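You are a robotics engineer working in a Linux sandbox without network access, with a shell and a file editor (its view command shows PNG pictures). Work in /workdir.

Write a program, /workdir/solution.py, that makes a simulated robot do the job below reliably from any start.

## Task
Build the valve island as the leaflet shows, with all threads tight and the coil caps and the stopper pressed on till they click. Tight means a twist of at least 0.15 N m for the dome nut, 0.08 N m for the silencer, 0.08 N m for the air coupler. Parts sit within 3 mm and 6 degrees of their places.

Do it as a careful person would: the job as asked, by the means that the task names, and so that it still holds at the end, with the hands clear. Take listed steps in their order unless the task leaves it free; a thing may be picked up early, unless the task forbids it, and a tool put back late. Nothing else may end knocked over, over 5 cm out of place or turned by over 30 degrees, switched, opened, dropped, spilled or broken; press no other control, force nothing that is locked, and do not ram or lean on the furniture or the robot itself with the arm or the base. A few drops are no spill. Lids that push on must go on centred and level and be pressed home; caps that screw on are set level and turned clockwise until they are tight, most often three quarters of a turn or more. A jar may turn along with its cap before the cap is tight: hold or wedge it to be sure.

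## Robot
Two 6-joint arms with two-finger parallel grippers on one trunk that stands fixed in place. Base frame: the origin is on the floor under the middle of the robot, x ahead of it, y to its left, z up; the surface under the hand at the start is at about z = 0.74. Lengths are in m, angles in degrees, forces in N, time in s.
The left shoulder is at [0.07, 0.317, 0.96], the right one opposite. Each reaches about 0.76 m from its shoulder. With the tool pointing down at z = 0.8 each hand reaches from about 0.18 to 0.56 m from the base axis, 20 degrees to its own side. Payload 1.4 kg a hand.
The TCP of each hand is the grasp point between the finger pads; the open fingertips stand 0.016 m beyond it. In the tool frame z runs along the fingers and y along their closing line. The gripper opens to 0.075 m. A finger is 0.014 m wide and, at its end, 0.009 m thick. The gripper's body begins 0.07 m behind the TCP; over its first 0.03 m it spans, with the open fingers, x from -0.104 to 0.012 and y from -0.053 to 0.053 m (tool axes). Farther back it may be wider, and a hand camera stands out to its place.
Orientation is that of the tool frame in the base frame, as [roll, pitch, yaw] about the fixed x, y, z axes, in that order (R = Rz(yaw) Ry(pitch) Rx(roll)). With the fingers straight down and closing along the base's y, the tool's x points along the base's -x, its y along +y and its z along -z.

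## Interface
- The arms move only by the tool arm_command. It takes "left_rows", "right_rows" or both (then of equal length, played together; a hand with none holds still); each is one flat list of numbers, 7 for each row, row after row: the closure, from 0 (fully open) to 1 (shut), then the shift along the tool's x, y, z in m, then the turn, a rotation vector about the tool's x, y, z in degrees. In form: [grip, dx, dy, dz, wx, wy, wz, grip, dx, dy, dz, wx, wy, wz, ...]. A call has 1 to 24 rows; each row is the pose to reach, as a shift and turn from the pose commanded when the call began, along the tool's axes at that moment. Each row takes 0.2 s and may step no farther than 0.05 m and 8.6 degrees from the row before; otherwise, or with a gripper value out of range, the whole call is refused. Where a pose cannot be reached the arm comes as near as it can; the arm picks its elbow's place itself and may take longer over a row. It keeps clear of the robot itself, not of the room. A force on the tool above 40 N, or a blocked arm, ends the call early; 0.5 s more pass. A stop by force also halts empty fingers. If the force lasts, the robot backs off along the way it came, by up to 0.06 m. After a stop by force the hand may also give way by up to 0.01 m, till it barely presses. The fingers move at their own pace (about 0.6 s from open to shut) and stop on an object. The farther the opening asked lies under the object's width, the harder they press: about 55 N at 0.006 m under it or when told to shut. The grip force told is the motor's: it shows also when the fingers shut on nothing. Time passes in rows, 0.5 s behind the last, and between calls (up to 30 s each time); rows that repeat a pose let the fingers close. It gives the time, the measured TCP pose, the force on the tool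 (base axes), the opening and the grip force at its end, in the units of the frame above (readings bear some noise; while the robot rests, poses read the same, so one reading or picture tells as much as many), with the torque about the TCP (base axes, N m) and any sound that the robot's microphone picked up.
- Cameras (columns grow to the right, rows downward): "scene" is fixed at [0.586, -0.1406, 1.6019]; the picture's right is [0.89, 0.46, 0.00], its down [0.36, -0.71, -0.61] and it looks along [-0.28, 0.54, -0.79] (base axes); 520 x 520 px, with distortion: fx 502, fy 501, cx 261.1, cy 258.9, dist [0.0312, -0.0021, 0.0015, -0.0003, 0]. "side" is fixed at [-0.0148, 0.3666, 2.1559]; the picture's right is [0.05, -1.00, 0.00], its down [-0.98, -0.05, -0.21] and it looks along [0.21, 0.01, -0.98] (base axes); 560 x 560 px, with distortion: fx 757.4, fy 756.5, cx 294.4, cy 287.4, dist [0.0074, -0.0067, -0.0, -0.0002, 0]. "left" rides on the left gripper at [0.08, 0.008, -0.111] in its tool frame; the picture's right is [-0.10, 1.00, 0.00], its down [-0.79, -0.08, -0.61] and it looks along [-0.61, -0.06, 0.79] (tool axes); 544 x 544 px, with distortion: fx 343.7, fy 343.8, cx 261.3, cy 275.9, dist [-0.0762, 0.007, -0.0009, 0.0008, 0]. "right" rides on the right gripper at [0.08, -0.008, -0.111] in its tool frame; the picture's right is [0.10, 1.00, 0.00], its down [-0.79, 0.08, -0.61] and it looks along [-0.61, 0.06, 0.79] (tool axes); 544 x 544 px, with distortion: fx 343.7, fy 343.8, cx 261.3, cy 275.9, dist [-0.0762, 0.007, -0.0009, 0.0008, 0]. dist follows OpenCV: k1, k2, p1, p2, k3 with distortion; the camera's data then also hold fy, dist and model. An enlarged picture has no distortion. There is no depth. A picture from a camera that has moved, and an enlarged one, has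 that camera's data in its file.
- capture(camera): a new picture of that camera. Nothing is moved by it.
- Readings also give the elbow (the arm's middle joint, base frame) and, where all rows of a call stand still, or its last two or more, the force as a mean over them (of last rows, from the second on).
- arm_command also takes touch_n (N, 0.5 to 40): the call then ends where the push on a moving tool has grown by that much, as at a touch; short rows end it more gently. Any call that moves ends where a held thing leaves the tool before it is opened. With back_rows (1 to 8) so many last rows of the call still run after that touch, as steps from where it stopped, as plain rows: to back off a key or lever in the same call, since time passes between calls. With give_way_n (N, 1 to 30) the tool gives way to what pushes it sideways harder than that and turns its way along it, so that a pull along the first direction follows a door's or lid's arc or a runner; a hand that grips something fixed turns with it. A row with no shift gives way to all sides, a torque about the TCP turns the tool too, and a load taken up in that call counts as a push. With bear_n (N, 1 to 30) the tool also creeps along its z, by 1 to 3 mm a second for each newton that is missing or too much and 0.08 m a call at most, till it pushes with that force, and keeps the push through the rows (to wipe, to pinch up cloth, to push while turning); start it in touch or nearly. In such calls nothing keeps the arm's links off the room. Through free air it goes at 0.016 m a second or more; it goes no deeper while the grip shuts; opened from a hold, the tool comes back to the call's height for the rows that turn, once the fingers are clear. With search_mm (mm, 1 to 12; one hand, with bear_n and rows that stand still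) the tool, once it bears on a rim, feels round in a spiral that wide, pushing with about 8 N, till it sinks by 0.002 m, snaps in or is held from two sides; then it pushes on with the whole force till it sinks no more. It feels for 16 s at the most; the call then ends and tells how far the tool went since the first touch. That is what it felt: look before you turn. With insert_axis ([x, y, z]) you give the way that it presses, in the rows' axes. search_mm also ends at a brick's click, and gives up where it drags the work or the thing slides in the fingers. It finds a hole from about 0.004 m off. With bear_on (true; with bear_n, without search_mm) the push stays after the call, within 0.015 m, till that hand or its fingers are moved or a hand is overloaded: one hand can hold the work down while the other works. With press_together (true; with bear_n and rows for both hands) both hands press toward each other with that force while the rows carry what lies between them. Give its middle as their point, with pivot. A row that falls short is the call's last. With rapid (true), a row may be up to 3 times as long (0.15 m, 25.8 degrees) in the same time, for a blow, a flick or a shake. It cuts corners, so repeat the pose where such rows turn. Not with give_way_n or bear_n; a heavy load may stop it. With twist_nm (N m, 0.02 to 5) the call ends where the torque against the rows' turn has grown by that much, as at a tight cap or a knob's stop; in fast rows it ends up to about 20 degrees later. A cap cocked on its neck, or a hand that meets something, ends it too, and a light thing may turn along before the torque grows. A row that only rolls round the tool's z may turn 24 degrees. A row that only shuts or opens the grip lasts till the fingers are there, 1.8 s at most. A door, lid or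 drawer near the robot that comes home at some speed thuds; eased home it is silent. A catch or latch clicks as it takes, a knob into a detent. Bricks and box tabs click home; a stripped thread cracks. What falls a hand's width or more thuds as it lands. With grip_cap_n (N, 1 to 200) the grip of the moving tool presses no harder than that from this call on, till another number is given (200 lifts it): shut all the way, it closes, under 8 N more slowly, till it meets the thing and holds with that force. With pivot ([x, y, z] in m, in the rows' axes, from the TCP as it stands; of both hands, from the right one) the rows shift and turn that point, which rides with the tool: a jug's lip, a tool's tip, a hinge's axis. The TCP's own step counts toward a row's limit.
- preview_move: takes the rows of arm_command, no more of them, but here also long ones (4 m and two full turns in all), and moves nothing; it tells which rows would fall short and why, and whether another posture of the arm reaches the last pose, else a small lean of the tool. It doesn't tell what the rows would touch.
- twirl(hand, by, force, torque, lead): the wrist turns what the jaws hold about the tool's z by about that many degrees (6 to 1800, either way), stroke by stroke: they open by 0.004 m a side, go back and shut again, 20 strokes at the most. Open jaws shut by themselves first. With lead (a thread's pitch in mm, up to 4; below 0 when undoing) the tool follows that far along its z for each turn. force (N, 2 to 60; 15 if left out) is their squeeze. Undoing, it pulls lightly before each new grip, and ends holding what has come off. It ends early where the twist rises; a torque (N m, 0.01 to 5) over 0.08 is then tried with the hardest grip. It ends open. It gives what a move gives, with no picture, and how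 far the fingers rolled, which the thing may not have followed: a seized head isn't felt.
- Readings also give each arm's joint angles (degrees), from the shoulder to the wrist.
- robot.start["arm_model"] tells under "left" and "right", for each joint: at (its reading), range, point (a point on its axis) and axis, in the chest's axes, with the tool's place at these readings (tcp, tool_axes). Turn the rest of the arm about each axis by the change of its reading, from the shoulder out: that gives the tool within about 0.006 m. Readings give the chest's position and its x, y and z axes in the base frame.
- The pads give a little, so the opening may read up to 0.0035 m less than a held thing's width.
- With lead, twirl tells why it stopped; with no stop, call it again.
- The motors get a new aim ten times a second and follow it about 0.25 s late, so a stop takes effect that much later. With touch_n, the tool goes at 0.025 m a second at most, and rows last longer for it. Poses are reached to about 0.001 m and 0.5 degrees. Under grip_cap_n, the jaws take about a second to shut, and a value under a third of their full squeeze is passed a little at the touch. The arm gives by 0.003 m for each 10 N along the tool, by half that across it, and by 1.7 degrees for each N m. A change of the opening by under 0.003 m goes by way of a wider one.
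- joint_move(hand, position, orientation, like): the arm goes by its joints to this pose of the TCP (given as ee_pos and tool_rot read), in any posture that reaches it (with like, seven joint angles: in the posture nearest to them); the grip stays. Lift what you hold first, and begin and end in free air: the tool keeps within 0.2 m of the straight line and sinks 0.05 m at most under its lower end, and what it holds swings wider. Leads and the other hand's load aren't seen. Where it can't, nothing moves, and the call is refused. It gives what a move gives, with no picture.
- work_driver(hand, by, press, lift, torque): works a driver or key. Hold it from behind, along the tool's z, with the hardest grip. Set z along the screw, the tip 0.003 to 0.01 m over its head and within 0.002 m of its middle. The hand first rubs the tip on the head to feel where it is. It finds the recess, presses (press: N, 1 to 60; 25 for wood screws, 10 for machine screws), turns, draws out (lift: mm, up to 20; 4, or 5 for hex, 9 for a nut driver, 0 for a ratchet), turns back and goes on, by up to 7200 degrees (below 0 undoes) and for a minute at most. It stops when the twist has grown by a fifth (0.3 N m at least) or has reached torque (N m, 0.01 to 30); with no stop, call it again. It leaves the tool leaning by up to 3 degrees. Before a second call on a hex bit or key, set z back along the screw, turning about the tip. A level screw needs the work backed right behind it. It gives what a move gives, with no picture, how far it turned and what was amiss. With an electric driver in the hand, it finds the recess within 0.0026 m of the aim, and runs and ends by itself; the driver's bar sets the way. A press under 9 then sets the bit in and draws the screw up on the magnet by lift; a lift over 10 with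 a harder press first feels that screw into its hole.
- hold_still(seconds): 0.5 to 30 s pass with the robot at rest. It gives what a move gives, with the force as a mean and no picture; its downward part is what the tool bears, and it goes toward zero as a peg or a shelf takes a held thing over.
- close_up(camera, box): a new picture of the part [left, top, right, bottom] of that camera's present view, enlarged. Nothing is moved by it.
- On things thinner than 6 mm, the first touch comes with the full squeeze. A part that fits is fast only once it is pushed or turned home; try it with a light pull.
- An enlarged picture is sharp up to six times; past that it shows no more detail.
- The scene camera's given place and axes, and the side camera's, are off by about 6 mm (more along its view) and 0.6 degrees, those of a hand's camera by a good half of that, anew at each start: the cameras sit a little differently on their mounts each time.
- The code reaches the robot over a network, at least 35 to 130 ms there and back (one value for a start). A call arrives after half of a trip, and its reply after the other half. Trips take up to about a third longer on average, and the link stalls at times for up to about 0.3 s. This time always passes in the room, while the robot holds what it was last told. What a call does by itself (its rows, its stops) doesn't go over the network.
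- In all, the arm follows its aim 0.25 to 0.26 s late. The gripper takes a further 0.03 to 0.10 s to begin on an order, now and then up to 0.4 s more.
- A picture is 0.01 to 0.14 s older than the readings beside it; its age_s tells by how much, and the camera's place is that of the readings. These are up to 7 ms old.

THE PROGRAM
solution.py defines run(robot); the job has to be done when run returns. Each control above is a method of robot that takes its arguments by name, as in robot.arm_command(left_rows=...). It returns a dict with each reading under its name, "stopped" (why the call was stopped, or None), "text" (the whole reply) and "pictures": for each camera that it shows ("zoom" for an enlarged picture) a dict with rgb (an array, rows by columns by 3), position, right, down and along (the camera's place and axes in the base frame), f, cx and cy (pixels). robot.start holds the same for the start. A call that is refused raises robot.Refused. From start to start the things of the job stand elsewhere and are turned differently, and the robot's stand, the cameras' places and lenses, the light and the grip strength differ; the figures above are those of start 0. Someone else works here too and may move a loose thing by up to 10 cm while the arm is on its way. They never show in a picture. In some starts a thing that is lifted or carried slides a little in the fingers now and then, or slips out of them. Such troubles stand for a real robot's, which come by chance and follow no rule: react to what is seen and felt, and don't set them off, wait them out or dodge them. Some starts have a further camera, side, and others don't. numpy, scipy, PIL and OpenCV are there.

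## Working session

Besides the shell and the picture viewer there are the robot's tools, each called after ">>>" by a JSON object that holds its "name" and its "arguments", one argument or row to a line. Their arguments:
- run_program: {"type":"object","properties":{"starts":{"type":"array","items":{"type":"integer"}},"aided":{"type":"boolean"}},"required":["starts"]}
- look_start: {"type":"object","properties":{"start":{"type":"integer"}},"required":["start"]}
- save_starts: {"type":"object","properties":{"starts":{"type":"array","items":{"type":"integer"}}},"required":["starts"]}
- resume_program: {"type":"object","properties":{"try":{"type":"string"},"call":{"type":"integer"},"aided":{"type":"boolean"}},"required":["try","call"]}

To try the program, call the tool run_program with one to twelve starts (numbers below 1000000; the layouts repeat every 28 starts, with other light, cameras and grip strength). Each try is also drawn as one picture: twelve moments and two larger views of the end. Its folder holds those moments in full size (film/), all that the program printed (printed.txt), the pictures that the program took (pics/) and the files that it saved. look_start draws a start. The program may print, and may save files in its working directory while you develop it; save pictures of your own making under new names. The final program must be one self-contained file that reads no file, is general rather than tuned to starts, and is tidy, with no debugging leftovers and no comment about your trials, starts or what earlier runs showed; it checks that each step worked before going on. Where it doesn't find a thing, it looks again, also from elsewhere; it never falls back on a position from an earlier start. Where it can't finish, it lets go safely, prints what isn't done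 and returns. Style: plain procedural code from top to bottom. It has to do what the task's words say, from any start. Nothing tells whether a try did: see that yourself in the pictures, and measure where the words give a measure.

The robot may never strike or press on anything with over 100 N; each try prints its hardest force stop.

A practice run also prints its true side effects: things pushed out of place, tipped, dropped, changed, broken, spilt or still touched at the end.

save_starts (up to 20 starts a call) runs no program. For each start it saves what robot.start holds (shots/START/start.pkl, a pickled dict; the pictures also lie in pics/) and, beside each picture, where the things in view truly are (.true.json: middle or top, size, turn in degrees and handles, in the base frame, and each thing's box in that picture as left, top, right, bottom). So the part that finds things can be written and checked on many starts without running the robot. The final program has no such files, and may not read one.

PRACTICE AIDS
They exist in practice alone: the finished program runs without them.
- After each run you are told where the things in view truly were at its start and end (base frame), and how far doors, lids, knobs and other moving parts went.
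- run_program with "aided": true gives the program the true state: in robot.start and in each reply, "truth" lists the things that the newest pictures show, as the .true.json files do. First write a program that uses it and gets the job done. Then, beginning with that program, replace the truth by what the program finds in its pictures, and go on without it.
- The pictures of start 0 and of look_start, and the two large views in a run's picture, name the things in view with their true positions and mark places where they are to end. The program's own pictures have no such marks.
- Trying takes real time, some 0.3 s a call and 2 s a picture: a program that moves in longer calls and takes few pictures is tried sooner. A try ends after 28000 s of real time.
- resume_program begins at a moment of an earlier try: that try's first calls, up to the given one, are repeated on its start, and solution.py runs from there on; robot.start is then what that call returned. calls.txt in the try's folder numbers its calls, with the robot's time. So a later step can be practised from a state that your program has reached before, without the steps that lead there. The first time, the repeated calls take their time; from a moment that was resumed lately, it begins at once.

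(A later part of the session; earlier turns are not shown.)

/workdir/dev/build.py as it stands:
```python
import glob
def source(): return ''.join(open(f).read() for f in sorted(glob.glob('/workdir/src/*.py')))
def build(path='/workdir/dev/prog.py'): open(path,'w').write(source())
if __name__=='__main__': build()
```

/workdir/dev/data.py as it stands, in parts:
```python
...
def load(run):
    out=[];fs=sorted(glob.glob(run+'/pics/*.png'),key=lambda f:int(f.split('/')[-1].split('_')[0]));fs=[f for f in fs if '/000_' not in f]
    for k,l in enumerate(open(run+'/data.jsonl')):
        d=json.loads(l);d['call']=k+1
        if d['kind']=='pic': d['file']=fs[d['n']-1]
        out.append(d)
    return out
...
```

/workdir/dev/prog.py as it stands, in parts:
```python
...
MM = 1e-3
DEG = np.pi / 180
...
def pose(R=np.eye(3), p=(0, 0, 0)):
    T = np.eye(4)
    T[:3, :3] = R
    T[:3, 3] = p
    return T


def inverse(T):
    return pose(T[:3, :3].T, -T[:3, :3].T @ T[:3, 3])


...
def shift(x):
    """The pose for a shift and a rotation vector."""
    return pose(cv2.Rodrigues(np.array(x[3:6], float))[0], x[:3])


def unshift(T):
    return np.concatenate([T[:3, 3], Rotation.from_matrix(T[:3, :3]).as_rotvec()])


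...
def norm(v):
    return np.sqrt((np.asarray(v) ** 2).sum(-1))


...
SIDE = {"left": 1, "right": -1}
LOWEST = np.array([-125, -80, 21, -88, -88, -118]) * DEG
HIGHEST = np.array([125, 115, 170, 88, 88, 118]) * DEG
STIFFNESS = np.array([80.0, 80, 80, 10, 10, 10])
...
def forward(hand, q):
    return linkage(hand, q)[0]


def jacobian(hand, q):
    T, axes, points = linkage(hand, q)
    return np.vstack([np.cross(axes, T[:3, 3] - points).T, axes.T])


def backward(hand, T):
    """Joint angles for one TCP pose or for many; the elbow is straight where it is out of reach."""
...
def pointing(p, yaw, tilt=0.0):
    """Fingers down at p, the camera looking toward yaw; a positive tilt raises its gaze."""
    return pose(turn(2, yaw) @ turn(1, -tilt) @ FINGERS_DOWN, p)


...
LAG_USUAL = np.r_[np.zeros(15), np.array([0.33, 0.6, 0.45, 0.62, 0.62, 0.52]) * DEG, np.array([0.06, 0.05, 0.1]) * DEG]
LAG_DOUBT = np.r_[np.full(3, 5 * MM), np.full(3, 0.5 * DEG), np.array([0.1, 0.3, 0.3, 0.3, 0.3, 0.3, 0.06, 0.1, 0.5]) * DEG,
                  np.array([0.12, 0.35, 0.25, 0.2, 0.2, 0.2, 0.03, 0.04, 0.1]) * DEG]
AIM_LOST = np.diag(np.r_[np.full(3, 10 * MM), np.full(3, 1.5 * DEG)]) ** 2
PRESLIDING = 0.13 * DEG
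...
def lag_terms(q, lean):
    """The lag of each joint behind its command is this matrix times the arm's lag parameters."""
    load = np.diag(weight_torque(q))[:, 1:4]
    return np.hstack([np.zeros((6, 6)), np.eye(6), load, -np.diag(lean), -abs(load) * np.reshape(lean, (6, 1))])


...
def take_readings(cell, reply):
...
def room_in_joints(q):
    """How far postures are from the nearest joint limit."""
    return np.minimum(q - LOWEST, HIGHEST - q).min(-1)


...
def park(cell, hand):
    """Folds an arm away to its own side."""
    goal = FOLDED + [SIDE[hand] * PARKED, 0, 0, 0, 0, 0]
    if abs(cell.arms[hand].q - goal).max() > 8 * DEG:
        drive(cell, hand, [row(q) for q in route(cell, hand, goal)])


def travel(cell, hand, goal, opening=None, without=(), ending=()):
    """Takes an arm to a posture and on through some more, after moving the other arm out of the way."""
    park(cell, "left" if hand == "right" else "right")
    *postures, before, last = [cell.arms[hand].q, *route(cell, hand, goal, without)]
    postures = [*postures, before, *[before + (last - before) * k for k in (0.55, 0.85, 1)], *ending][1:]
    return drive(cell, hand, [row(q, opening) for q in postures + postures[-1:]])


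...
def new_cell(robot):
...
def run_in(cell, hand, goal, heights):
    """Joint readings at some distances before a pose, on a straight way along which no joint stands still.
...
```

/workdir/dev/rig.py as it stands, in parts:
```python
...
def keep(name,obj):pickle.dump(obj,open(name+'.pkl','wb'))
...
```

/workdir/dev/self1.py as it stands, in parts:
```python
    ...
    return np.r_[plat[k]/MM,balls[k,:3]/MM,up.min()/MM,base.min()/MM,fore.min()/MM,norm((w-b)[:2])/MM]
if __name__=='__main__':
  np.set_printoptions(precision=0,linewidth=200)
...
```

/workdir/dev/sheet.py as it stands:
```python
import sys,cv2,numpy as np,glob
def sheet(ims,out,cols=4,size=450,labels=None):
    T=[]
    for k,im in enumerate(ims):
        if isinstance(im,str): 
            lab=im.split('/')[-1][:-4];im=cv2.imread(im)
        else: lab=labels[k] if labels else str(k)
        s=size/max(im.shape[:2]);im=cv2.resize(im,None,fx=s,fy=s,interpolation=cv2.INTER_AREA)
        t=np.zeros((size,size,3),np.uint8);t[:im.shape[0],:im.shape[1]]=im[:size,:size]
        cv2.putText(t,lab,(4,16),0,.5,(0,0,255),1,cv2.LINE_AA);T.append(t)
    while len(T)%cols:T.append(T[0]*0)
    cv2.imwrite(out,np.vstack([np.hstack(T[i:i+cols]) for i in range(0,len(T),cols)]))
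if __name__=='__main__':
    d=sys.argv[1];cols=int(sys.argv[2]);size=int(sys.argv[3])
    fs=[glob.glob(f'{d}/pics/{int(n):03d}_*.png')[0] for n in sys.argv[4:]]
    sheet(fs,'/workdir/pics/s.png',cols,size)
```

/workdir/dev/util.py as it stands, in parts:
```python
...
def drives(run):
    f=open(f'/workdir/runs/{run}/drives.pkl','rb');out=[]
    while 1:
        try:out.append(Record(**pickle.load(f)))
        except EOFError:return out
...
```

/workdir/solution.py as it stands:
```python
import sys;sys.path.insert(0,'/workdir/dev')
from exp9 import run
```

```bash
cd /workdir; cat > dev/t.py <<'E'
from util import *
def pre(d):
    q,lean=d.q0,d.lean0
    for r,push in d.rows:
        step=r-q;q,lean=r,np.clip(lean+step/PRESLIDING,-1,1)
    return forward(d.hand,q-lag_terms(q,lean)@d.lag0),lean
for run in ['023_start16','023_start24']:
  for i,d in enumerate(drives(run)):
    if d.opt.get('free',True) is False or d.opt.get('twist_nm') or norm(d.F)>2.5 or i<16 or i>62:continue
    goal=forward(d.hand,d.rows[-1][0]);m=forward(d.hand,d.q1);a,lean=pre(d)
    if run[-2:]=='16' or d.extra>1:print(i,d.hand[0],len(d.rows),'%.2f'%d.extra,'move',np.round((goal-forward(d.hand,d.q0))[:3,3]/MM),'err',np.round((m-goal)[:3,3]/MM,1),'lag',np.round((goal-a)[:3,3]/MM,1),'shift',np.round((d.aim1-a)[:3,3]/MM,1),lean.round().astype(int))
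E
OMP_NUM_THREADS=1 python dev/t.py | sed 's/  */ /g; s/\[ /[/g'
```

```text
17 l 7 0.61 move [-2. -0. 27.] err [-1.2 -1.9 -0.7] lag [3.8 -0.1 6.2] shift [-0.5 -0.5 -0.2] [1 1 1 -1 -1 -1]
18 l 5 1.39 move [1. 2. -14.] err [-1.1 -1.4 -2.3] lag [3.8 -0.2 6. ] shift [0.3 -0.7 -0.9] [1 1 1 -1 -1 -1]
20 l 7 1.47 move [-3. -1. 26.] err [1.4 0.6 0.5] lag [3.3 -0.5 5.7] shift [2.2 -0.4 0.6] [1 1 1 -1 -1 -1]
21 l 5 1.38 move [-2. -0. -16.] err [-1. 0.7 -0.9] lag [3.3 -0.1 5.6] shift [-0.6 -0.4 -1.1] [1 1 1 -1 -1 -1]
22 l 5 0.69 move [1. -0. -15.] err [1.4 1.2 1.9] lag [3.4 0.2 5.6] shift [0. 0. 0.] [1 1 1 -1 -1 -1]
30 l 4 0.60 move [1. 0. 36.] err [-0.6 -0.4 -0.5] lag [-2.4 -2.6 -9. ] shift [-1. -0.5 -0.8] [0 -1 -1 1 0 0]
31 l 14 1.39 move [-109. -51. -25.] err [0.5 0.9 1. ] lag [2.9 1.2 3.3] shift [0.2 1.4 0.9] [1 1 1 -1 -1 -1]
32 l 6 0.60 move [-1. -0. -24.] err [0.5 -0.6 2.7] lag [3.2 1.2 3.3] shift [0.8 0.2 1.9] [1 1 1 -1 -1 -1]
33 l 5 0.70 move [-0. 1. -15.] err [0.9 -0.7 1.3] lag [2.7 0.7 3. ] shift [0.4 -0.1 0.7] [1 1 1 -1 -1 -1]
34 l 4 0.58 move [0. -0. 36.] err [-1.7 -1.4 -0.4] lag [-3.2 -3.4 -6.4] shift [-0.5 -0.4 -0.1] [0 -1 -1 1 0 0]
35 l 15 1.35 move [67. 56. 15.] err [0.2 0.6 0.1] lag [2.4 0.3 4.4] shift [0.1 -0.6 -0.3] [1 1 1 -1 -1 -1]
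36 l 5 0.66 move [-0. 0. -15.] err [-0.9 0.1 -0.8] lag [2.8 1. 4.7] shift [-0.1 -0. -0.1] [1 1 1 -1 -1 -1]
47 l 9 1.47 move [-289. 71. 203.] err [-3.4 -1.8 8.4] lag [4.6 -0.4 -9. ] shift [-2.2 -3.2 5.7] [1 -1 -1 1 1 -1]
48 l 15 1.03 move [293. -70. -180.] err [1.7 3.8 3. ] lag [1. 0.2 5. ] shift [0.2 1.9 -0.6] [1 1 1 -1 -1 -1]
49 l 7 0.60 move [-2. -2. -28.] err [0.1 0.4 1. ] lag [1.6 2.2 7.6] shift [0.1 0.7 -0.3] [1 1 1 -1 -1 1]
50 l 5 0.54 move [-0. -1. -13.] err [0.1 0.8 0.2] lag [2.4 1.5 8.5] shift [0. 0.1 -0.1] [1 1 1 -1 -1 -1]
52 l 11 1.41 move [-294. 69. 169.] err [-1.4 2.9 15. ] lag [2.6 -3.9 -6.8] shift [-1.6 0.8 11.9] [1 -1 -1 1 0 -1]
54 l 9 1.47 move [-285. 75. 191.] err [-5.3 -1.5 -8. ] lag [5. -0.8 2.9] shift [-4.3 -1.3 -7.7] [1 -1 1 1 1 -1]
56 l 9 1.37 move [-287. 81. 188.] err [-3.6 0.2 -4.8] lag [3.9 -0.4 3.3] shift [-2.2 0.2 -4.8] [1 -1 1 1 1 -1]
26 l 19 1.42 move [3. -401. 12.] err [-0.7 -1.8 -0.9] lag [7.2 -0.2 7. ] shift [-0.3 -1.5 -0.6] [1 1 1 -1 -1 -1]
27 l 5 1.65 move [-0. 2. -15.] err [-2.4 -1. 0.5] lag [7.1 -0.2 6.5] shift [-1.1 -0.4 1.4] [1 1 1 -1 -1 -1]
35 l 15 1.43 move [-27. -230. 26.] err [-0.1 2.1 -0.5] lag [6.7 -1.8 6.1] shift [-0.5 1.8 -0.8] [1 1 1 -1 -1 -1]
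36 l 5 1.07 move [-1. -3. -15.] err [1.6 1. 1.7] lag [7.3 -1.6 6.1] shift [0.3 0.3 0.6] [1 1 1 -1 -1 -1]
44 l 26 1.60 move [-150. -168. 22.] err [1.3 -1.7 -2.5] lag [3.9 -1.5 3.8] shift [0.8 -1.1 -2.6] [1 1 1 -1 -1 -1]
45 l 5 1.53 move [-2. 2. -13.] err [-1.3 1.5 2.2] lag [4.4 -1.8 3.9] shift [-2. 0.8 1.5] [1 1 1 -1 -1 -1]
53 l 15 1.76 move [-456. -141. 183.] err [-0.2 -7. 1.7] lag [1.3 4.5 -4.3] shift [-1. -8.1 -0.1] [1 -1 1 1 -1 -1]
54 l 20 1.72 move [430. 186. -175.] err [4.6 5.5 10.3] lag [5.9 -4. 9.8] shift [2.2 3.5 4.6] [1 1 1 -1 -1 -1]
56 l 3 1.71 move [-0. -0. -5.] err [-4.7 2.4 -1.7] lag [5.9 -3.8 4.7] shift [-2.6 1.1 -0. ] [1 1 1 -1 -1 -1]
58 l 14 1.67 move [-426. -181. 179.] err [0.7 -8.7 2.5] lag [1.5 7.2 -4.2] shift [1.1 -9. 1.2] [1 -1 1 1 -1 -1]
```

```bash
cd /workdir; cat > dev/t.py <<'E'
from util import *
def pre(d):
    q,lean=d.q0,d.lean0
    for r,push in d.rows:
        step=r-q;q,lean=r,np.clip(lean+step/PRESLIDING,-1,1)
    return q-lag_terms(q,lean)@d.lag0,lean
out=[]
for run in [os.path.basename(d) for d in sorted(glob.glob('/workdir/runs/023_*'))]:
  D=drives(run)
  for i,d in enumerate(D):
    if d.opt.get('free',True) is False or d.opt.get('twist_nm') or norm(d.F)>2.2 or len(d.rows)>7 or d.extra>1.0:continue
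    c,lean=pre(d);dq=d.rows[-1][0]-d.q0;dc=c-backward(d.hand,d.aim0)
    if (forward(d.hand,d.rows[-1][0])-forward(d.hand,d.q0))[2,3]>0:continue
    out.append((dq,dc,d.q1-d.q0,d.lean0,lean))
O=np.array(out);print(len(O))
for j in range(6):
    dq,dc,dm,l0,l1=O[:,:,j].T;s=np.sign(dq);same=(l0*s>.9)
    f=lambda x:'%.2f+-%.2f'%(np.median(x)/DEG,1.48*np.median(abs(x-np.median(x)))/DEG) if len(x) else '-'
    print(j,'same',same.sum(),'meas-cmd',f(((dm-dc)*s)[same]),'meas-goal',f(((dm-dq)*s)[same]),'| rev',(~same).sum(),f(((dm-dq)*s)[~same]),'median move %.2f'%(np.median(abs(dq))/DEG))
    k=np.argsort(abs(dq[same]));print('   ',' '.join('%.1f:%.1f'%(abs(dc[same][i])/DEG,dm[same][i]*s[same][i]/DEG) for i in k[::2]))
E
OMP_NUM_THREADS=1 python dev/t.py
```

```text
66
0 same 42 meas-cmd -0.02+-0.14 meas-goal -0.05+-0.17 | rev 24 -0.02+-0.14 median move 0.68
    0.2:0.2 0.5:0.5 0.6:0.4 0.5:0.5 0.5:0.6 0.6:0.7 0.6:0.6 0.7:0.3 0.6:0.8 0.7:0.4 0.7:0.5 0.7:0.7 0.8:1.0 0.8:0.7 0.7:0.8 0.8:0.9 1.0:1.0 0.8:0.9 1.3:1.1 1.3:1.3 1.8:1.6
1 same 57 meas-cmd -0.06+-0.22 meas-goal -0.11+-0.20 | rev 9 0.07+-0.20 median move 1.50
    0.6:0.5 0.8:0.4 0.8:1.1 0.8:0.7 1.0:1.1 1.0:1.1 1.2:0.3 1.2:1.1 1.0:0.8 1.3:1.2 1.1:1.2 1.5:1.3 1.5:1.4 1.5:1.6 1.3:1.4 1.9:1.7 1.9:1.6 1.9:1.9 2.1:2.1 2.1:2.2 2.3:2.4 2.4:2.3 2.6:2.6 2.7:2.9 2.7:2.5 2.8:2.7 3.1:2.8 3.2:3.1 31.0:29.7
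2 same 53 meas-cmd -0.12+-0.40 meas-goal -0.12+-0.33 | rev 13 0.24+-0.45 median move 1.33
    0.2:0.0 0.6:0.5 0.7:0.5 0.8:0.5 0.7:1.1 1.0:0.8 1.1:0.6 1.0:1.1 1.2:0.9 1.1:1.8 1.2:1.1 1.2:1.3 1.4:1.2 1.3:1.3 1.4:0.2 1.1:1.4 1.4:1.0 1.2:1.6 1.5:2.0 1.5:2.9 2.0:1.7 2.2:0.7 2.5:1.9 2.7:2.5 3.6:3.0 5.6:5.4 40.6:37.0
3 same 62 meas-cmd -0.10+-0.42 meas-goal -0.11+-0.35 | rev 4 -0.17+-0.29 median move 3.00
    1.6:1.5 1.9:1.5 1.9:1.7 1.7:1.3 2.3:2.6 2.5:1.8 2.4:2.6 2.5:2.5 2.6:2.4 2.6:2.6 2.7:2.5 2.4:3.1 2.8:3.0 2.8:2.8 2.9:2.8 3.0:2.8 3.1:3.4 3.2:3.2 3.3:3.6 3.5:3.8 3.6:3.7 3.6:3.7 2.6:2.2 4.3:4.5 4.5:4.7 4.7:4.9 4.8:4.8 5.1:4.3 5.6:5.2 6.4:5.8 11.8:11.6
4 same 56 meas-cmd -0.05+-0.19 meas-goal -0.09+-0.19 | rev 10 -0.00+-0.22 median move 1.74
    0.9:0.7 1.0:0.8 1.0:1.1 1.2:1.4 1.4:1.2 1.4:1.2 1.4:1.4 1.3:1.5 1.7:1.8 1.5:1.4 1.8:1.8 1.8:1.8 1.7:1.6 1.6:1.5 1.9:1.6 1.8:1.6 2.0:1.9 2.1:2.1 2.0:1.7 2.1:2.3 2.3:2.3 2.6:2.7 2.7:2.6 2.6:2.7 2.8:2.6 3.5:3.3 4.1:4.0 5.0:5.2
5 same 43 meas-cmd 0.01+-0.20 meas-goal -0.05+-0.19 | rev 23 -0.10+-0.20 median move 0.73
    0.0:0.1 0.3:0.3 0.4:0.3 0.4:0.2 0.6:0.6 0.6:0.8 0.6:0.4 0.6:0.8 0.6:0.6 0.4:0.7 0.8:0.8 0.7:0.6 0.9:0.8 0.8:1.0 0.9:1.0 1.1:1.1 0.9:1.1 0.9:1.0 1.3:1.4 1.5:1.6 1.7:1.9 6.9:7.2
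```

```bash
cd /workdir; cat > dev/exp10.py <<'E'
from rig import *
@guarded
def run(robot):
    cell=new_cell(robot);rng=np.random.default_rng(int(os.getcwd().split('start')[-1]));out=[]
    for h in SIDE:park(cell,h)
    for trial in range(16):
        hand=('left','right')[trial//8];arm=cell.arms[hand];mode=trial%4
        while 1:
            T=pointing([rng.uniform(.3,.48),SIDE[hand]*rng.uniform(.1,.45),.86],rng.uniform(-1,1)+np.pi*0)
            qs=run_in(cell,hand,T,np.array([80,72,66,63]+list(range(60,-1,-5)))*MM)
            if room_in_joints(qs).min()>8*DEG:break
        travel(cell,hand,qs[0],None,(),qs[1:5])
        c=backward(hand,arm.aim)-qs[4];aim=arm.aim
        for k,q in enumerate(qs[5:]):
            goal=forward(hand,q+c);x=unshift(inverse(aim)@goal);aim=goal
            R=lambda s:[0.,*(x[:3]*s),*(x[3:]/DEG*s)]
            rows=R(.5)+R(1)+R(1)*(0 if mode==3 else 3 if mode==2 else 1);t0=cell.clock
            r=robot.arm_command(**{hand+'_rows':[float(v) for v in rows]},**({'touch_n':40.} if mode==1 else {}));take_readings(cell,r)
            out.append((trial,mode,hand,k,q+c,arm.q,cell.clock-t0-.2*len(rows)/7,r[hand+'_ee_pos'],r['stopped']))
        arm.aim=aim
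    keep('steps',out)
E
echo "import sys;sys.path.insert(0,'/workdir/dev')
from exp10 import run" > solution.py
```

```text
(no output)
```

>>> {"name": "run_program", "arguments": {
  "starts": [3,20]
}}

```text
start 3: the program ran to its end; ended at 351 s after 211 calls; force stops 0; side effects: none; picture: runs/024_start3/film.png
truly, at the start (base frame, m): valve manifold middle [0.408, -0.215, 0.776], turned -87.0 degrees; valve gasket middle [0.529, 0.102, 0.741], turned 167.0 degrees; air valve middle [0.644, -0.005, 0.764], turned -13.0 degrees; solenoid coil middle [0.679, -0.466, 0.753], turned -142.0 degrees; valve gasket middle [0.443, 0.244, 0.741], turned 92.0 degrees; air valve middle [0.505, -0.014, 0.764], turned -134.0 degrees; solenoid coil middle [0.552, -0.299, 0.753], turned 178.0 degrees; valve gasket middle [0.329, -0.207, 0.741], turned 5.0 degrees; air valve middle [0.607, 0.105, 0.764], turned -151.0 degrees; solenoid coil middle [0.493, -0.42, 0.753], turned 123.0 degrees; clamp bar middle [0.673, -0.171, 0.744], turned 100.0 degrees; coil cap middle [0.675, -0.351, 0.747], turned 144.0 degrees; coil cap middle [0.402, -0.613, 0.747], turned -177.0 degrees; coil cap middle [0.379, -0.395, 0.747], turned 96.0 degrees; dome nut middle [0.32, -0.374, 0.746], turned 60.0 degrees; dome nut middle [0.374, -0.049, 0.746], turned 59.0 degrees
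truly, at the end (base frame, m): valve manifold middle [0.408, -0.215, 0.776], turned -87.0 degrees; valve gasket middle [0.529, 0.102, 0.741], turned 167.0 degrees; air valve middle [0.644, -0.005, 0.764], turned -13.0 degrees; solenoid coil middle [0.679, -0.466, 0.753], turned -142.0 degrees; valve gasket middle [0.443, 0.244, 0.741], turned 92.0 degrees; air valve middle [0.505, -0.014, 0.764], turned -134.0 degrees; solenoid coil middle [0.552, -0.299, 0.753], turned 178.0 degrees; valve gasket middle [0.329, -0.207, 0.741], turned 5.0 degrees; air valve middle [0.607, 0.105, 0.764], turned -151.0 degrees; solenoid coil middle [0.493, -0.42, 0.753], turned 123.0 degrees; clamp bar middle [0.673, -0.171, 0.744], turned 100.0 degrees; coil cap middle [0.675, -0.351, 0.747], turned 144.0 degrees; coil cap middle [0.402, -0.613, 0.747], turned -177.0 degrees; coil cap middle [0.379, -0.395, 0.747], turned 96.0 degrees; dome nut middle [0.32, -0.374, 0.746], turned 60.0 degrees; dome nut middle [0.374, -0.049, 0.746], turned 59.0 degrees

start 20: the program ran to its end; ended at 337 s after 212 calls; force stops 0; side effects: none; picture: runs/024_start20/film.png
truly, at the start (base frame, m): valve manifold middle [0.305, 0.35, 0.776], turned -90.0 degrees; valve gasket middle [0.489, 0.586, 0.741], turned 155.0 degrees; air valve middle [0.5, 0.498, 0.764], turned 49.0 degrees; solenoid coil middle [0.223, 0.107, 0.753], turned 30.0 degrees; valve gasket middle [0.218, 0.37, 0.741], turned 141.0 degrees; air valve middle [0.409, 0.526, 0.764], turned -117.0 degrees; solenoid coil middle [0.423, 0.09, 0.753], turned -41.0 degrees; valve gasket middle [0.212, 0.466, 0.741], turned 12.0 degrees; air valve middle [0.436, 0.717, 0.764], turned -156.0 degrees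; solenoid coil middle [0.271, -0.044, 0.753], turned 142.0 degrees; clamp bar middle [0.46, 0.224, 0.744], turned 87.0 degrees; coil cap middle [0.221, 0.235, 0.747], turned -104.0 degrees; coil cap middle [0.34, -0.069, 0.747], turned -170.0 degrees; coil cap middle [0.298, 0.079, 0.747], turned -172.0 degrees; dome nut middle [0.357, 0.079, 0.746], turned 135.0 degrees; dome nut middle [0.383, 0.187, 0.746], turned 143.0 degrees
truly, at the end (base frame, m): valve manifold middle [0.305, 0.35, 0.776], turned -90.0 degrees; valve gasket middle [0.489, 0.586, 0.741], turned 155.0 degrees; air valve middle [0.5, 0.498, 0.764], turned 49.0 degrees; solenoid coil middle [0.223, 0.107, 0.753], turned 30.0 degrees; valve gasket middle [0.218, 0.37, 0.741], turned 141.0 degrees; air valve middle [0.409, 0.526, 0.764], turned -117.0 degrees; solenoid coil middle [0.423, 0.09, 0.753], turned -41.0 degrees; valve gasket middle [0.212, 0.466, 0.741], turned 12.0 degrees; air valve middle [0.436, 0.717, 0.764], turned -156.0 degrees; solenoid coil middle [0.271, -0.044, 0.753], turned 142.0 degrees; clamp bar middle [0.46, 0.224, 0.744], turned 87.0 degrees; coil cap middle [0.221, 0.235, 0.747], turned -104.0 degrees; coil cap middle [0.34, -0.069, 0.747], turned -170.0 degrees; coil cap middle [0.298, 0.079, 0.747], turned -172.0 degrees; dome nut middle [0.357, 0.079, 0.746], turned 135.0 degrees; dome nut middle [0.383, 0.187, 0.746], turned 143.0 degrees
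```

```bash
cd /workdir; cat > dev/t.py <<'E'
from util import *
O=[pickle.load(open(f,'rb')) for f in sorted(glob.glob('/workdir/runs/024_*/steps.pkl'))]
S={}
for n,o in enumerate(O):
    for e in o:S.setdefault((e[1],n,e[0]),[]).append(e)
for mode in range(4):
    Q=np.array([[e[5]-e[4] for e in s] for k,s in S.items() if k[0]==mode])/DEG
    P=np.array([[(forward(e[2],e[5])-forward(e[2],e[4]))[:3,3] for e in s] for k,s in S.items() if k[0]==mode])/MM
    X=np.array([[e[6] for e in s] for k,s in S.items() if k[0]==mode])
    print('mode',mode,'extra',np.percentile(X,[10,50,75,90]),'T',(X>1.2).mean())
    for lagk in (1,2,4,8):print('  lag',lagk,(Q[:,lagk:]-Q[:,:-lagk]).reshape(-1,6).std(0),(P[:,lagk:]-P[:,:-lagk]).reshape(-1,3).std(0))
for k in [(0,0,0),(0,1,4),(1,0,1)]:
    print(k)
    for e in S[k]:print('  ',(e[5]-e[4])/DEG,(forward(e[2],e[5])-forward(e[2],e[4]))[:3,3]/MM,'%.2f'%e[6])
E
OMP_NUM_THREADS=1 python dev/t.py
```

```text
mode 0 extra [0.5 0.6 0.7 1.3] T 0.19791666666666666
  lag 1 [0.16 0.21 0.31 0.25 0.22 0.21] [0.84 0.62 1.16]
  lag 2 [0.2  0.19 0.33 0.27 0.22 0.2 ] [0.88 0.78 1.19]
  lag 4 [0.18 0.2  0.32 0.27 0.2  0.19] [0.89 0.79 1.21]
  lag 8 [0.17 0.26 0.35 0.3  0.24 0.17] [0.95 0.72 1.54]
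mode 1 extra [0.5  0.6  0.6  1.05] T 0.10416666666666667
  lag 1 [0.13 0.17 0.33 0.25 0.17 0.19] [0.94 0.71 1.06]
  lag 2 [0.15 0.21 0.35 0.25 0.16 0.2 ] [1.1  0.79 1.12]
  lag 4 [0.13 0.25 0.39 0.29 0.14 0.19] [1.12 0.81 1.14]
  lag 8 [0.14 0.32 0.42 0.32 0.17 0.25] [0.95 0.8  1.29]
mode 2 extra [0.5 0.6 0.6 1.4] T 0.23958333333333334
  lag 1 [0.12 0.2  0.41 0.35 0.16 0.18] [0.94 0.87 1.71]
  lag 2 [0.14 0.24 0.39 0.36 0.19 0.18] [0.97 1.03 1.64]
  lag 4 [0.14 0.35 0.47 0.46 0.18 0.22] [0.87 1.08 1.98]
  lag 8 [0.14 0.44 0.59 0.58 0.21 0.19] [1.11 1.13 2.34]
mode 3 extra [0.5 0.6 0.7 1.3] T 0.21875
  lag 1 [0.15 0.21 0.32 0.26 0.21 0.19] [0.8  0.54 1.08]
  lag 2 [0.16 0.21 0.32 0.26 0.21 0.22] [0.84 0.72 1.1 ]
  lag 4 [0.16 0.24 0.37 0.33 0.17 0.21] [1.   0.88 1.24]
  lag 8 [0.17 0.22 0.34 0.38 0.18 0.24] [1.2  0.76 1.48]
(0, 0, 0)
   [-0.32 -1.33 -0.49  0.83  0.64  0.39] [ 0.54 -0.19  8.9 ] 0.60
   [-0.37 -0.94 -0.81  1.03  0.53  0.54] [ 0.99 -0.95  8.26] 0.60
   [-0.41 -1.18 -0.51  0.73  0.82  0.59] [ 1.12 -0.37  8.26] 1.30
   [-0.16 -1.04 -0.29  0.73  0.32  0.33] [-0.16 -0.06  6.52] 1.30
   [-0.3  -1.02 -0.85  0.93  0.61  0.48] [ 2.26 -0.62  8.62] 1.30
   [-0.35 -1.32 -0.49  0.72  0.7   0.53] [ 1.62 -0.45  8.66] 0.50
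   [-0.4  -1.14 -0.41  0.81  0.7   0.58] [ 0.64 -0.51  7.59] 1.30
   [-0.24 -1.38 -0.61  0.99  0.39  0.53] [ 1.44 -0.77  9.35] 1.40
   [-0.39 -1.65 -0.19  0.77  0.69  0.38] [ 0.6  -0.36  9.14] 0.50
   [-0.44 -1.73 -0.05  0.65  0.78  0.43] [ 0.55 -0.34  9.02] 0.60
   [-0.09 -1.44 -0.49  0.83  0.38  0.18] [2.22 0.08 9.02] 0.50
   [-0.14 -1.57 -0.31  0.7   0.67  0.23] [2.13 0.7  9.04] 0.60
(0, 1, 4)
   [-0.38 -1.33 -0.63  1.11  0.37  0.6 ] [-0.04 -1.4   9.88] 0.60
   [-0.33 -1.45 -0.09  0.43  0.41  0.36] [ 0.21 -0.85  8.1 ] 1.40
   [-0.38 -1.6   0.17  0.34  0.55  0.51] [-0.48 -0.86  7.82] 0.50
   [-0.43 -1.17 -0.44  0.74  0.49  0.46] [ 0.77 -1.25  8.05] 0.60
   [-0.48 -1.46 -0.03  0.44  0.62  0.72] [ 0.34 -1.32  7.85] 0.60
   [-0.53 -1.17 -0.6   1.04  0.66  0.57] [ 0.69 -1.38  8.75] 0.60
   [-0.58 -1.51 -0.44  0.92  0.7   0.82] [ 0.94 -1.71  9.82] 0.50
   [-0.54 -1.07 -0.25  0.9   0.64  0.47] [-0.61 -1.46  6.91] 0.80
   [-0.49 -1.46 -0.44  0.78  0.78  0.62] [ 1.72 -0.75  9.4 ] 0.50
   [-0.34 -1.17 -0.11  0.55  0.51  0.37] [ 0.37 -0.6   6.63] 1.30
   [-0.39 -1.6  -0.15  0.71  0.65  0.62] [ 0.83 -0.62  9.04] 0.60
   [-0.44 -1.25 -0.67  1.06  0.79  0.47] [ 1.88 -0.31  9.16] 0.60
(1, 0, 1)
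   [-0.37 -0.87 -0.82  0.97  0.59  0.43] [ 0.72 -0.97  8.77] 0.50
   [-0.31 -0.62 -1.15  1.04  0.65  0.48] [ 2.08 -0.87  8.7 ] 0.60
   [-0.45 -0.5  -1.27  1.1   0.81  0.63] [ 2.32 -1.43  8.53] 0.50
   [-0.4  -0.59 -1.26  1.15  0.87  0.78] [ 2.31 -0.99  9.06] 0.60
   [-0.14 -0.71 -0.93  1.1   0.53  0.32] [1.33 0.13 8.25] 0.70
   [-0.39 -0.94 -0.88  0.74  0.79  0.57] [ 2.72 -1.12  9.24] 0.60
   [-0.34 -0.7  -0.81  0.77  0.75  0.52] [ 2.07 -0.69  7.6 ] 0.50
   [-0.48 -0.68 -1.11  1.1   0.81  0.57] [ 2.33 -1.49  8.75] 0.60
   [-0.33 -0.97 -0.59  0.62  0.57  0.52] [ 2.01 -1.15  8.09] 0.50
   [-0.28 -0.49 -0.76  1.04  0.74  0.57] [ 0.73 -0.05  6.31] 1.30
   [-0.23 -0.22 -1.29  1.05  0.6   0.52] [ 3.36 -0.77  6.61] 0.60
   [-0.28 -0.58 -1.01  0.75  0.76  0.27] [ 3.89 -0.53  7.45] 0.50
```

```bash
cd /workdir; cat > dev/t.py <<'E'
from util import *
O=[pickle.load(open(f,'rb')) for f in sorted(glob.glob('/workdir/runs/024_*/steps.pkl'))]
S={}
for n,o in enumerate(O):
    for e in o:S.setdefault((e[1],n,e[0]),[]).append(e)
P=np.array([[(forward(e[2],e[5])-forward(e[2],e[4]))[:3,3] for e in s] for k,s in S.items()])/MM
W=np.array([[Rotation.from_matrix(forward(e[2],e[5])[:3,:3]@forward(e[2],e[4])[:3,:3].T).as_rotvec() for e in s] for k,s in S.items()])/DEG
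E=np.array([[e[7]-forward(e[2],e[4])[:3,3] for e in s] for k,s in S.items()])/MM
X=np.array([[e[6] for e in s] for k,s in S.items()])[:,1:]
dP,dE,dW=np.diff(P,axis=1),np.diff(E,axis=1),np.diff(W,axis=1)
for t in (X<1.2,X>1.2):
    print(t.sum(),'joints',dP[t].std(0)/2**.5,'ee',dE[t].std(0)/2**.5,'diff',(dP-dE)[t].std(0)/2**.5,'rot',dW[t].std(0)/2**.5,'mean',dP[t].mean(0))
    print([np.corrcoef(dP[t][:,k],dE[t][:,k])[0,1] for k in range(3)])
E
OMP_NUM_THREADS=1 python dev/t.py
```

```text
287 joints [0.6  0.47 0.77] ee [0.85 0.78 0.96] diff [0.66 0.68 0.66] rot [0.14 0.15 0.13] mean [ 0.21 -0.05  0.19]
[np.float64(0.6373661744805108), np.float64(0.5055888697320956), np.float64(0.7313109818219303)]
65 joints [0.65 0.56 1.24] ee [0.88 0.88 1.23] diff [0.65 0.69 0.6 ] rot [0.16 0.21 0.12] mean [-0.31  0.29 -0.7 ]
[np.float64(0.6726550184702164), np.float64(0.6223742522499143), np.float64(0.8811456215432936)]
```

```bash
cd /workdir; cat > dev/lag1.py <<'E'
from util import *
def pre(d):
    q,lean=d.q0,d.lean0
    for r,push in d.rows:
        step=r-q;q,lean=r,np.clip(lean+step/PRESLIDING,-1,1)
    c=q-lag_terms(q,lean)@d.lag0
    if push.any():c=c+jacobian(d.hand,q).T@push/STIFFNESS
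    return forward(d.hand,np.clip(c,LOWEST-[0,0,6*DEG,0,0,0],HIGHEST))
DATA=[]
for run in [os.path.basename(d) for d in sorted(glob.glob('/workdir/runs/02[0-3]_*')+glob.glob('/workdir/runs/015*'))]:
    D=drives(run)
    for d in D:
        d.goal=pre(d);d.delta=inverse(d.aim0)@d.goal;d.Ji=np.linalg.pinv(jacobian(d.hand,d.q1),0.01)
    DATA.append(D)
def replay(P):
    errs=[]
    for D in DATA:
        arms={}
        for d in D:
            hand=d.hand
            if hand not in arms:arms[hand]=Record(aim=d.aim0,lag=LAG_USUAL.copy(),doubt=np.diag(LAG_DOUBT)**2,lean=np.zeros(6),run=np.zeros(6),last=d.aim0)
            a=arms[hand]
            if not np.allclose(a.last,d.aim0):a.aim=d.aim0;a.doubt[:6,:6]+=AIM_LOST;a.lean=np.zeros(6)
            a.last=d.aim1
            q,lean,run=d.q0,a.lean,a.run*P['acc']
            for r,push in d.rows:
                step=r-q;run=np.where(step*lean>=0,run,0)+abs(step);q,lean=r,np.clip(lean+step/PRESLIDING,-1,1)
            goal=a.aim@d.delta;carry=np.eye(len(a.lag));carry[:3,3:6]=np.cross((goal-a.aim)[:3,3],np.eye(3));a.doubt=carry@a.doubt@carry.T
            dist=norm((goal-a.aim)[:3,3]);a.aim=goal;travel=norm(q-d.q0)
            if np.allclose(d.aim1,forward(hand,d.q1),atol=1e-7):a.aim=d.aim1;a.doubt[:6,:6]+=AIM_LOST;a.lean=np.zeros(6);a.run=np.zeros(6);continue
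            if d.extra>1.15:a.doubt[:3,:3]+=np.eye(3)*(P['t0']*MM+min(P['t1']*dist,.01))**2
            a.doubt+=np.diag(np.r_[np.full(3,P['an']*MM),np.zeros(3),np.full(6,P['pn']*DEG*np.sqrt(travel+.02)),np.zeros(12)])**2
            free=d.opt.get('free',True) and not d.opt.get('twist_nm') and not push.any()
            command=backward(hand,a.aim);friction=-lag_terms(d.q1,np.ones(6))[:,15:]@a.lag[15:]
            A=lag_terms(d.q1,lean);A[:,:6]=d.Ji;gap=d.q1-command-A@a.lag
            if len(d.rows)<=7 and norm(d.F)<2.2 and d.opt.get('free',True) and not d.opt and (forward(hand,q)-forward(hand,d.q0))[2,3]<0 and dist<.035:errs.append((jacobian(hand,d.q1)@gap)[:3]/MM)
            free=free and d.F[2]<P['F']
            noise=d.Ji@np.diag(np.r_[.5*MM,.5*MM,.75*MM,[.15*DEG]*3]*P['cn'])**2@d.Ji.T+np.diag(P['jn']*DEG+friction*np.exp(-run/(P['re']*DEG)))**2
            if free and gap@np.linalg.solve(A@a.doubt@A.T+noise,gap)>P['out']:
                free=(abs(d.q1-command-lag_terms(d.q1,np.zeros(6))@a.lag)>friction+.5*DEG).any();a.doubt[:3,:3]+=AIM_LOST[:3,:3]*free
            if free:
                gain=a.doubt@A.T@np.linalg.inv(A@a.doubt@A.T+noise);a.lag=a.lag+gain@gap;a.doubt=a.doubt-gain@A@a.doubt
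                a.aim=pose(shift(a.lag[:6])[:3,:3]@a.aim[:3,:3],a.aim[:3,3]+a.lag[:3]);a.lag[:6]=0
            bias=lag_terms(d.q1,np.zeros(6))@a.lag;felt=np.clip((backward(hand,a.aim)+bias-d.q1)/np.maximum(friction,.1*DEG),-1,1)
            a.lean=np.where(run>P['tr']*DEG,lean,felt) if free else felt;a.run=run*free
    return np.array(errs)
def score(P):
    e=replay(P);return np.minimum(norm(e[:,:2]),3).mean(),len(e),1.48*np.median(abs(e),0),(norm(e[:,:2])>2).mean()
if __name__=='__main__':
    P=dict(acc=0,t0=10,t1=0,an=.2,pn=.12,F=99,cn=0,jn=.13,re=.7,out=30,tr=1.5);print('old',score(P))
    P=dict(acc=1,t0=1,t1=.03,an=.2,pn=.12,F=3,cn=1,jn=.05,re=.35,out=30,tr=.6);print('new',score(P))
    for k,vs in dict(t0=(.5,2,5),t1=(0.01,.1),an=(0,.4,.8),pn=(.06,.25,.5),F=(2,99),jn=(.03,.1),re=(.2,.7),out=(15,60),tr=(.3,1.5)).items():
        for v in vs:print(k,v,score({**P,k:v}))
E
OMP_NUM_THREADS=1 python dev/lag1.py
```

```text
old (np.float64(1.3680085145764664), 193, array([1.25, 0.93, 1.33]), np.float64(0.22279792746113988))
new (np.float64(1.292236676384826), 193, array([1.18, 0.89, 1.19]), np.float64(0.18652849740932642))
t0 0.5 (np.float64(1.2920413146179313), 193, array([1.19, 0.89, 1.17]), np.float64(0.18652849740932642))
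t0 2 (np.float64(1.2949249235918245), 193, array([1.16, 0.9 , 1.19]), np.float64(0.18652849740932642))
t0 5 (np.float64(1.2991747344404714), 193, array([1.19, 0.9 , 1.19]), np.float64(0.18134715025906736))
t1 0.01 (np.float64(1.2918729114877787), 193, array([1.16, 0.9 , 1.2 ]), np.float64(0.19170984455958548))
t1 0.1 (np.float64(1.2947120196282458), 193, array([1.16, 0.9 , 1.18]), np.float64(0.18134715025906736))
an 0 (np.float64(1.2894073735146256), 193, array([1.18, 0.9 , 1.16]), np.float64(0.18134715025906736))
an 0.4 (np.float64(1.2920512590441322), 193, array([1.17, 0.84, 1.22]), np.float64(0.18652849740932642))
an 0.8 (np.float64(1.3012807385143221), 193, array([1.1 , 0.86, 1.28]), np.float64(0.20207253886010362))
pn 0.06 (np.float64(1.2845550670506762), 193, array([1.1 , 0.85, 1.21]), np.float64(0.19170984455958548))
pn 0.25 (np.float64(1.3355827058377077), 193, array([1.22, 0.87, 1.25]), np.float64(0.20207253886010362))
pn 0.5 (np.float64(1.3758835477376503), 193, array([1.3 , 0.9 , 1.31]), np.float64(0.21761658031088082))
F 2 (np.float64(1.2899474484326754), 193, array([1.14, 0.9 , 1.19]), np.float64(0.18652849740932642))
F 99 (np.float64(1.2920727805473484), 193, array([1.13, 0.9 , 1.28]), np.float64(0.19170984455958548))
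jn 0.03 (np.float64(1.2946200453889776), 193, array([1.21, 0.89, 1.22]), np.float64(0.18134715025906736))
jn 0.1 (np.float64(1.2946223367922203), 193, array([1.18, 0.87, 1.15]), np.float64(0.19170984455958548))
re 0.2 (np.float64(1.2917319687926843), 193, array([1.21, 0.87, 1.22]), np.float64(0.18134715025906736))
re 0.7 (np.float64(1.2989233740649548), 193, array([1.16, 0.9 , 1.23]), np.float64(0.18652849740932642))
out 15 (np.float64(1.2790074213404874), 193, array([1.13, 0.89, 1.16]), np.float64(0.18652849740932642))
out 60 (np.float64(1.2983273534828665), 193, array([1.11, 0.9 , 1.22]), np.float64(0.19170984455958548))
tr 0.3 (np.float64(1.2904971276592974), 193, array([1.16, 0.89, 1.19]), np.float64(0.18652849740932642))
tr 1.5 (np.float64(1.292201760702458), 193, array([1.18, 0.89, 1.19]), np.float64(0.18652849740932642))
```

```bash
cd /workdir; sed -i 's#errs.append((jacobian(hand,d.q1)@gap)\[:3\]/MM)#errs.append(np.r_[(jacobian(hand,d.q1)@gap)[:3]/MM,gap*lean/DEG,getattr(a,"n",0),(a.lean*lean).min(),d.extra>1.15,d.load>0,norm((goal[:3,3]-shoulder(hand))[:2]),getattr(a,"T",0),np.arccos(-goal[2,2])/DEG])#; s#^            free=free and d.F#            a.n=len(d.rows);a.T=d.extra>1.15;free=free and d.F#; s#median(abs(e),0)#median(abs(e[:,:3]),0)#' dev/lag1.py; cat > dev/t.py <<'E'
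from lag1 import *
P=dict(acc=1,t0=1,t1=.03,an=.2,pn=.08,F=3,cn=1,jn=.05,re=.35,out=20,tr=.6)
e=replay(P)
def st(n,k):print('%-14s'%n,k.sum(),'sd',1.48*np.median(abs(e[k,:3]),0),'joint mean',np.median(e[k,3:9],0),'sd',1.48*np.median(abs(e[k,3:9]),0))
st('after long',e[:,9]>7);st('after short',e[:,9]<=7);st('same lean',e[:,10]>.9);st('reversal',e[:,10]<=.9);st('T',e[:,11]>0);st('noT',e[:,11]==0);st('prevT',e[:,14]>0);st('noprevT',e[:,14]==0);st('load',e[:,12]>0);st('near',e[:,13]<.33);st('far',e[:,13]>.45);st('tilted',e[:,15]>18)
st('best',(e[:,11]==0)&(e[:,14]==0)&(e[:,10]>.9))
E
OMP_NUM_THREADS=1 python dev/t.py
```

```text
after long     97 sd [1.28 0.96 1.17] joint mean [-0.02 -0.02 -0.04 -0.05 -0.   -0.04] sd [0.15 0.21 0.27 0.23 0.17 0.19]
after short    96 sd [0.9  0.82 1.17] joint mean [-0.03 -0.12  0.09  0.05 -0.03 -0.03] sd [0.12 0.24 0.29 0.28 0.16 0.18]
same lean      130 sd [1.03 0.82 1.23] joint mean [-0.05 -0.09  0.04  0.01 -0.05 -0.05] sd [0.13 0.24 0.28 0.27 0.17 0.18]
reversal       63 sd [1.1  1.08 1.01] joint mean [ 0.02 -0.05 -0.01 -0.04  0.03 -0.  ] sd [0.12 0.2  0.32 0.23 0.16 0.2 ]
T              34 sd [1.42 0.84 1.13] joint mean [-0.03 -0.07  0.14  0.13 -0.06  0.02] sd [0.14 0.28 0.36 0.41 0.17 0.16]
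noT            159 sd [1.02 0.91 1.18] joint mean [-0.03 -0.05  0.   -0.03 -0.01 -0.04] sd [0.12 0.21 0.27 0.23 0.16 0.19]
prevT          47 sd [1.38 0.99 1.51] joint mean [-0.06 -0.15  0.09  0.03 -0.01 -0.1 ] sd [0.17 0.33 0.42 0.4  0.18 0.22]
noprevT        146 sd [1.02 0.86 1.09] joint mean [-0.02 -0.04 -0.   -0.02 -0.02 -0.02] sd [0.12 0.21 0.27 0.23 0.16 0.17]
load           87 sd [1.02 0.81 1.11] joint mean [ 0.   -0.1   0.05  0.04 -0.02 -0.01] sd [0.13 0.24 0.32 0.28 0.18 0.19]
near           54 sd [0.99 0.84 1.08] joint mean [-0.04 -0.16  0.1   0.04 -0.   -0.02] sd [0.17 0.28 0.32 0.27 0.15 0.22]
far            35 sd [1.15 1.1  2.2 ] joint mean [-0.01 -0.14  0.03 -0.02  0.01  0.05] sd [0.09 0.29 0.45 0.42 0.13 0.16]
tilted         27 sd [1.55 1.16 2.93] joint mean [-0.03 -0.09  0.01 -0.05 -0.05 -0.04] sd [0.12 0.27 0.52 0.6  0.22 0.17]
best           85 sd [1.02 0.76 1.18] joint mean [-0.04 -0.05 -0.   -0.02 -0.05 -0.04] sd [0.12 0.21 0.26 0.21 0.16 0.17]
```

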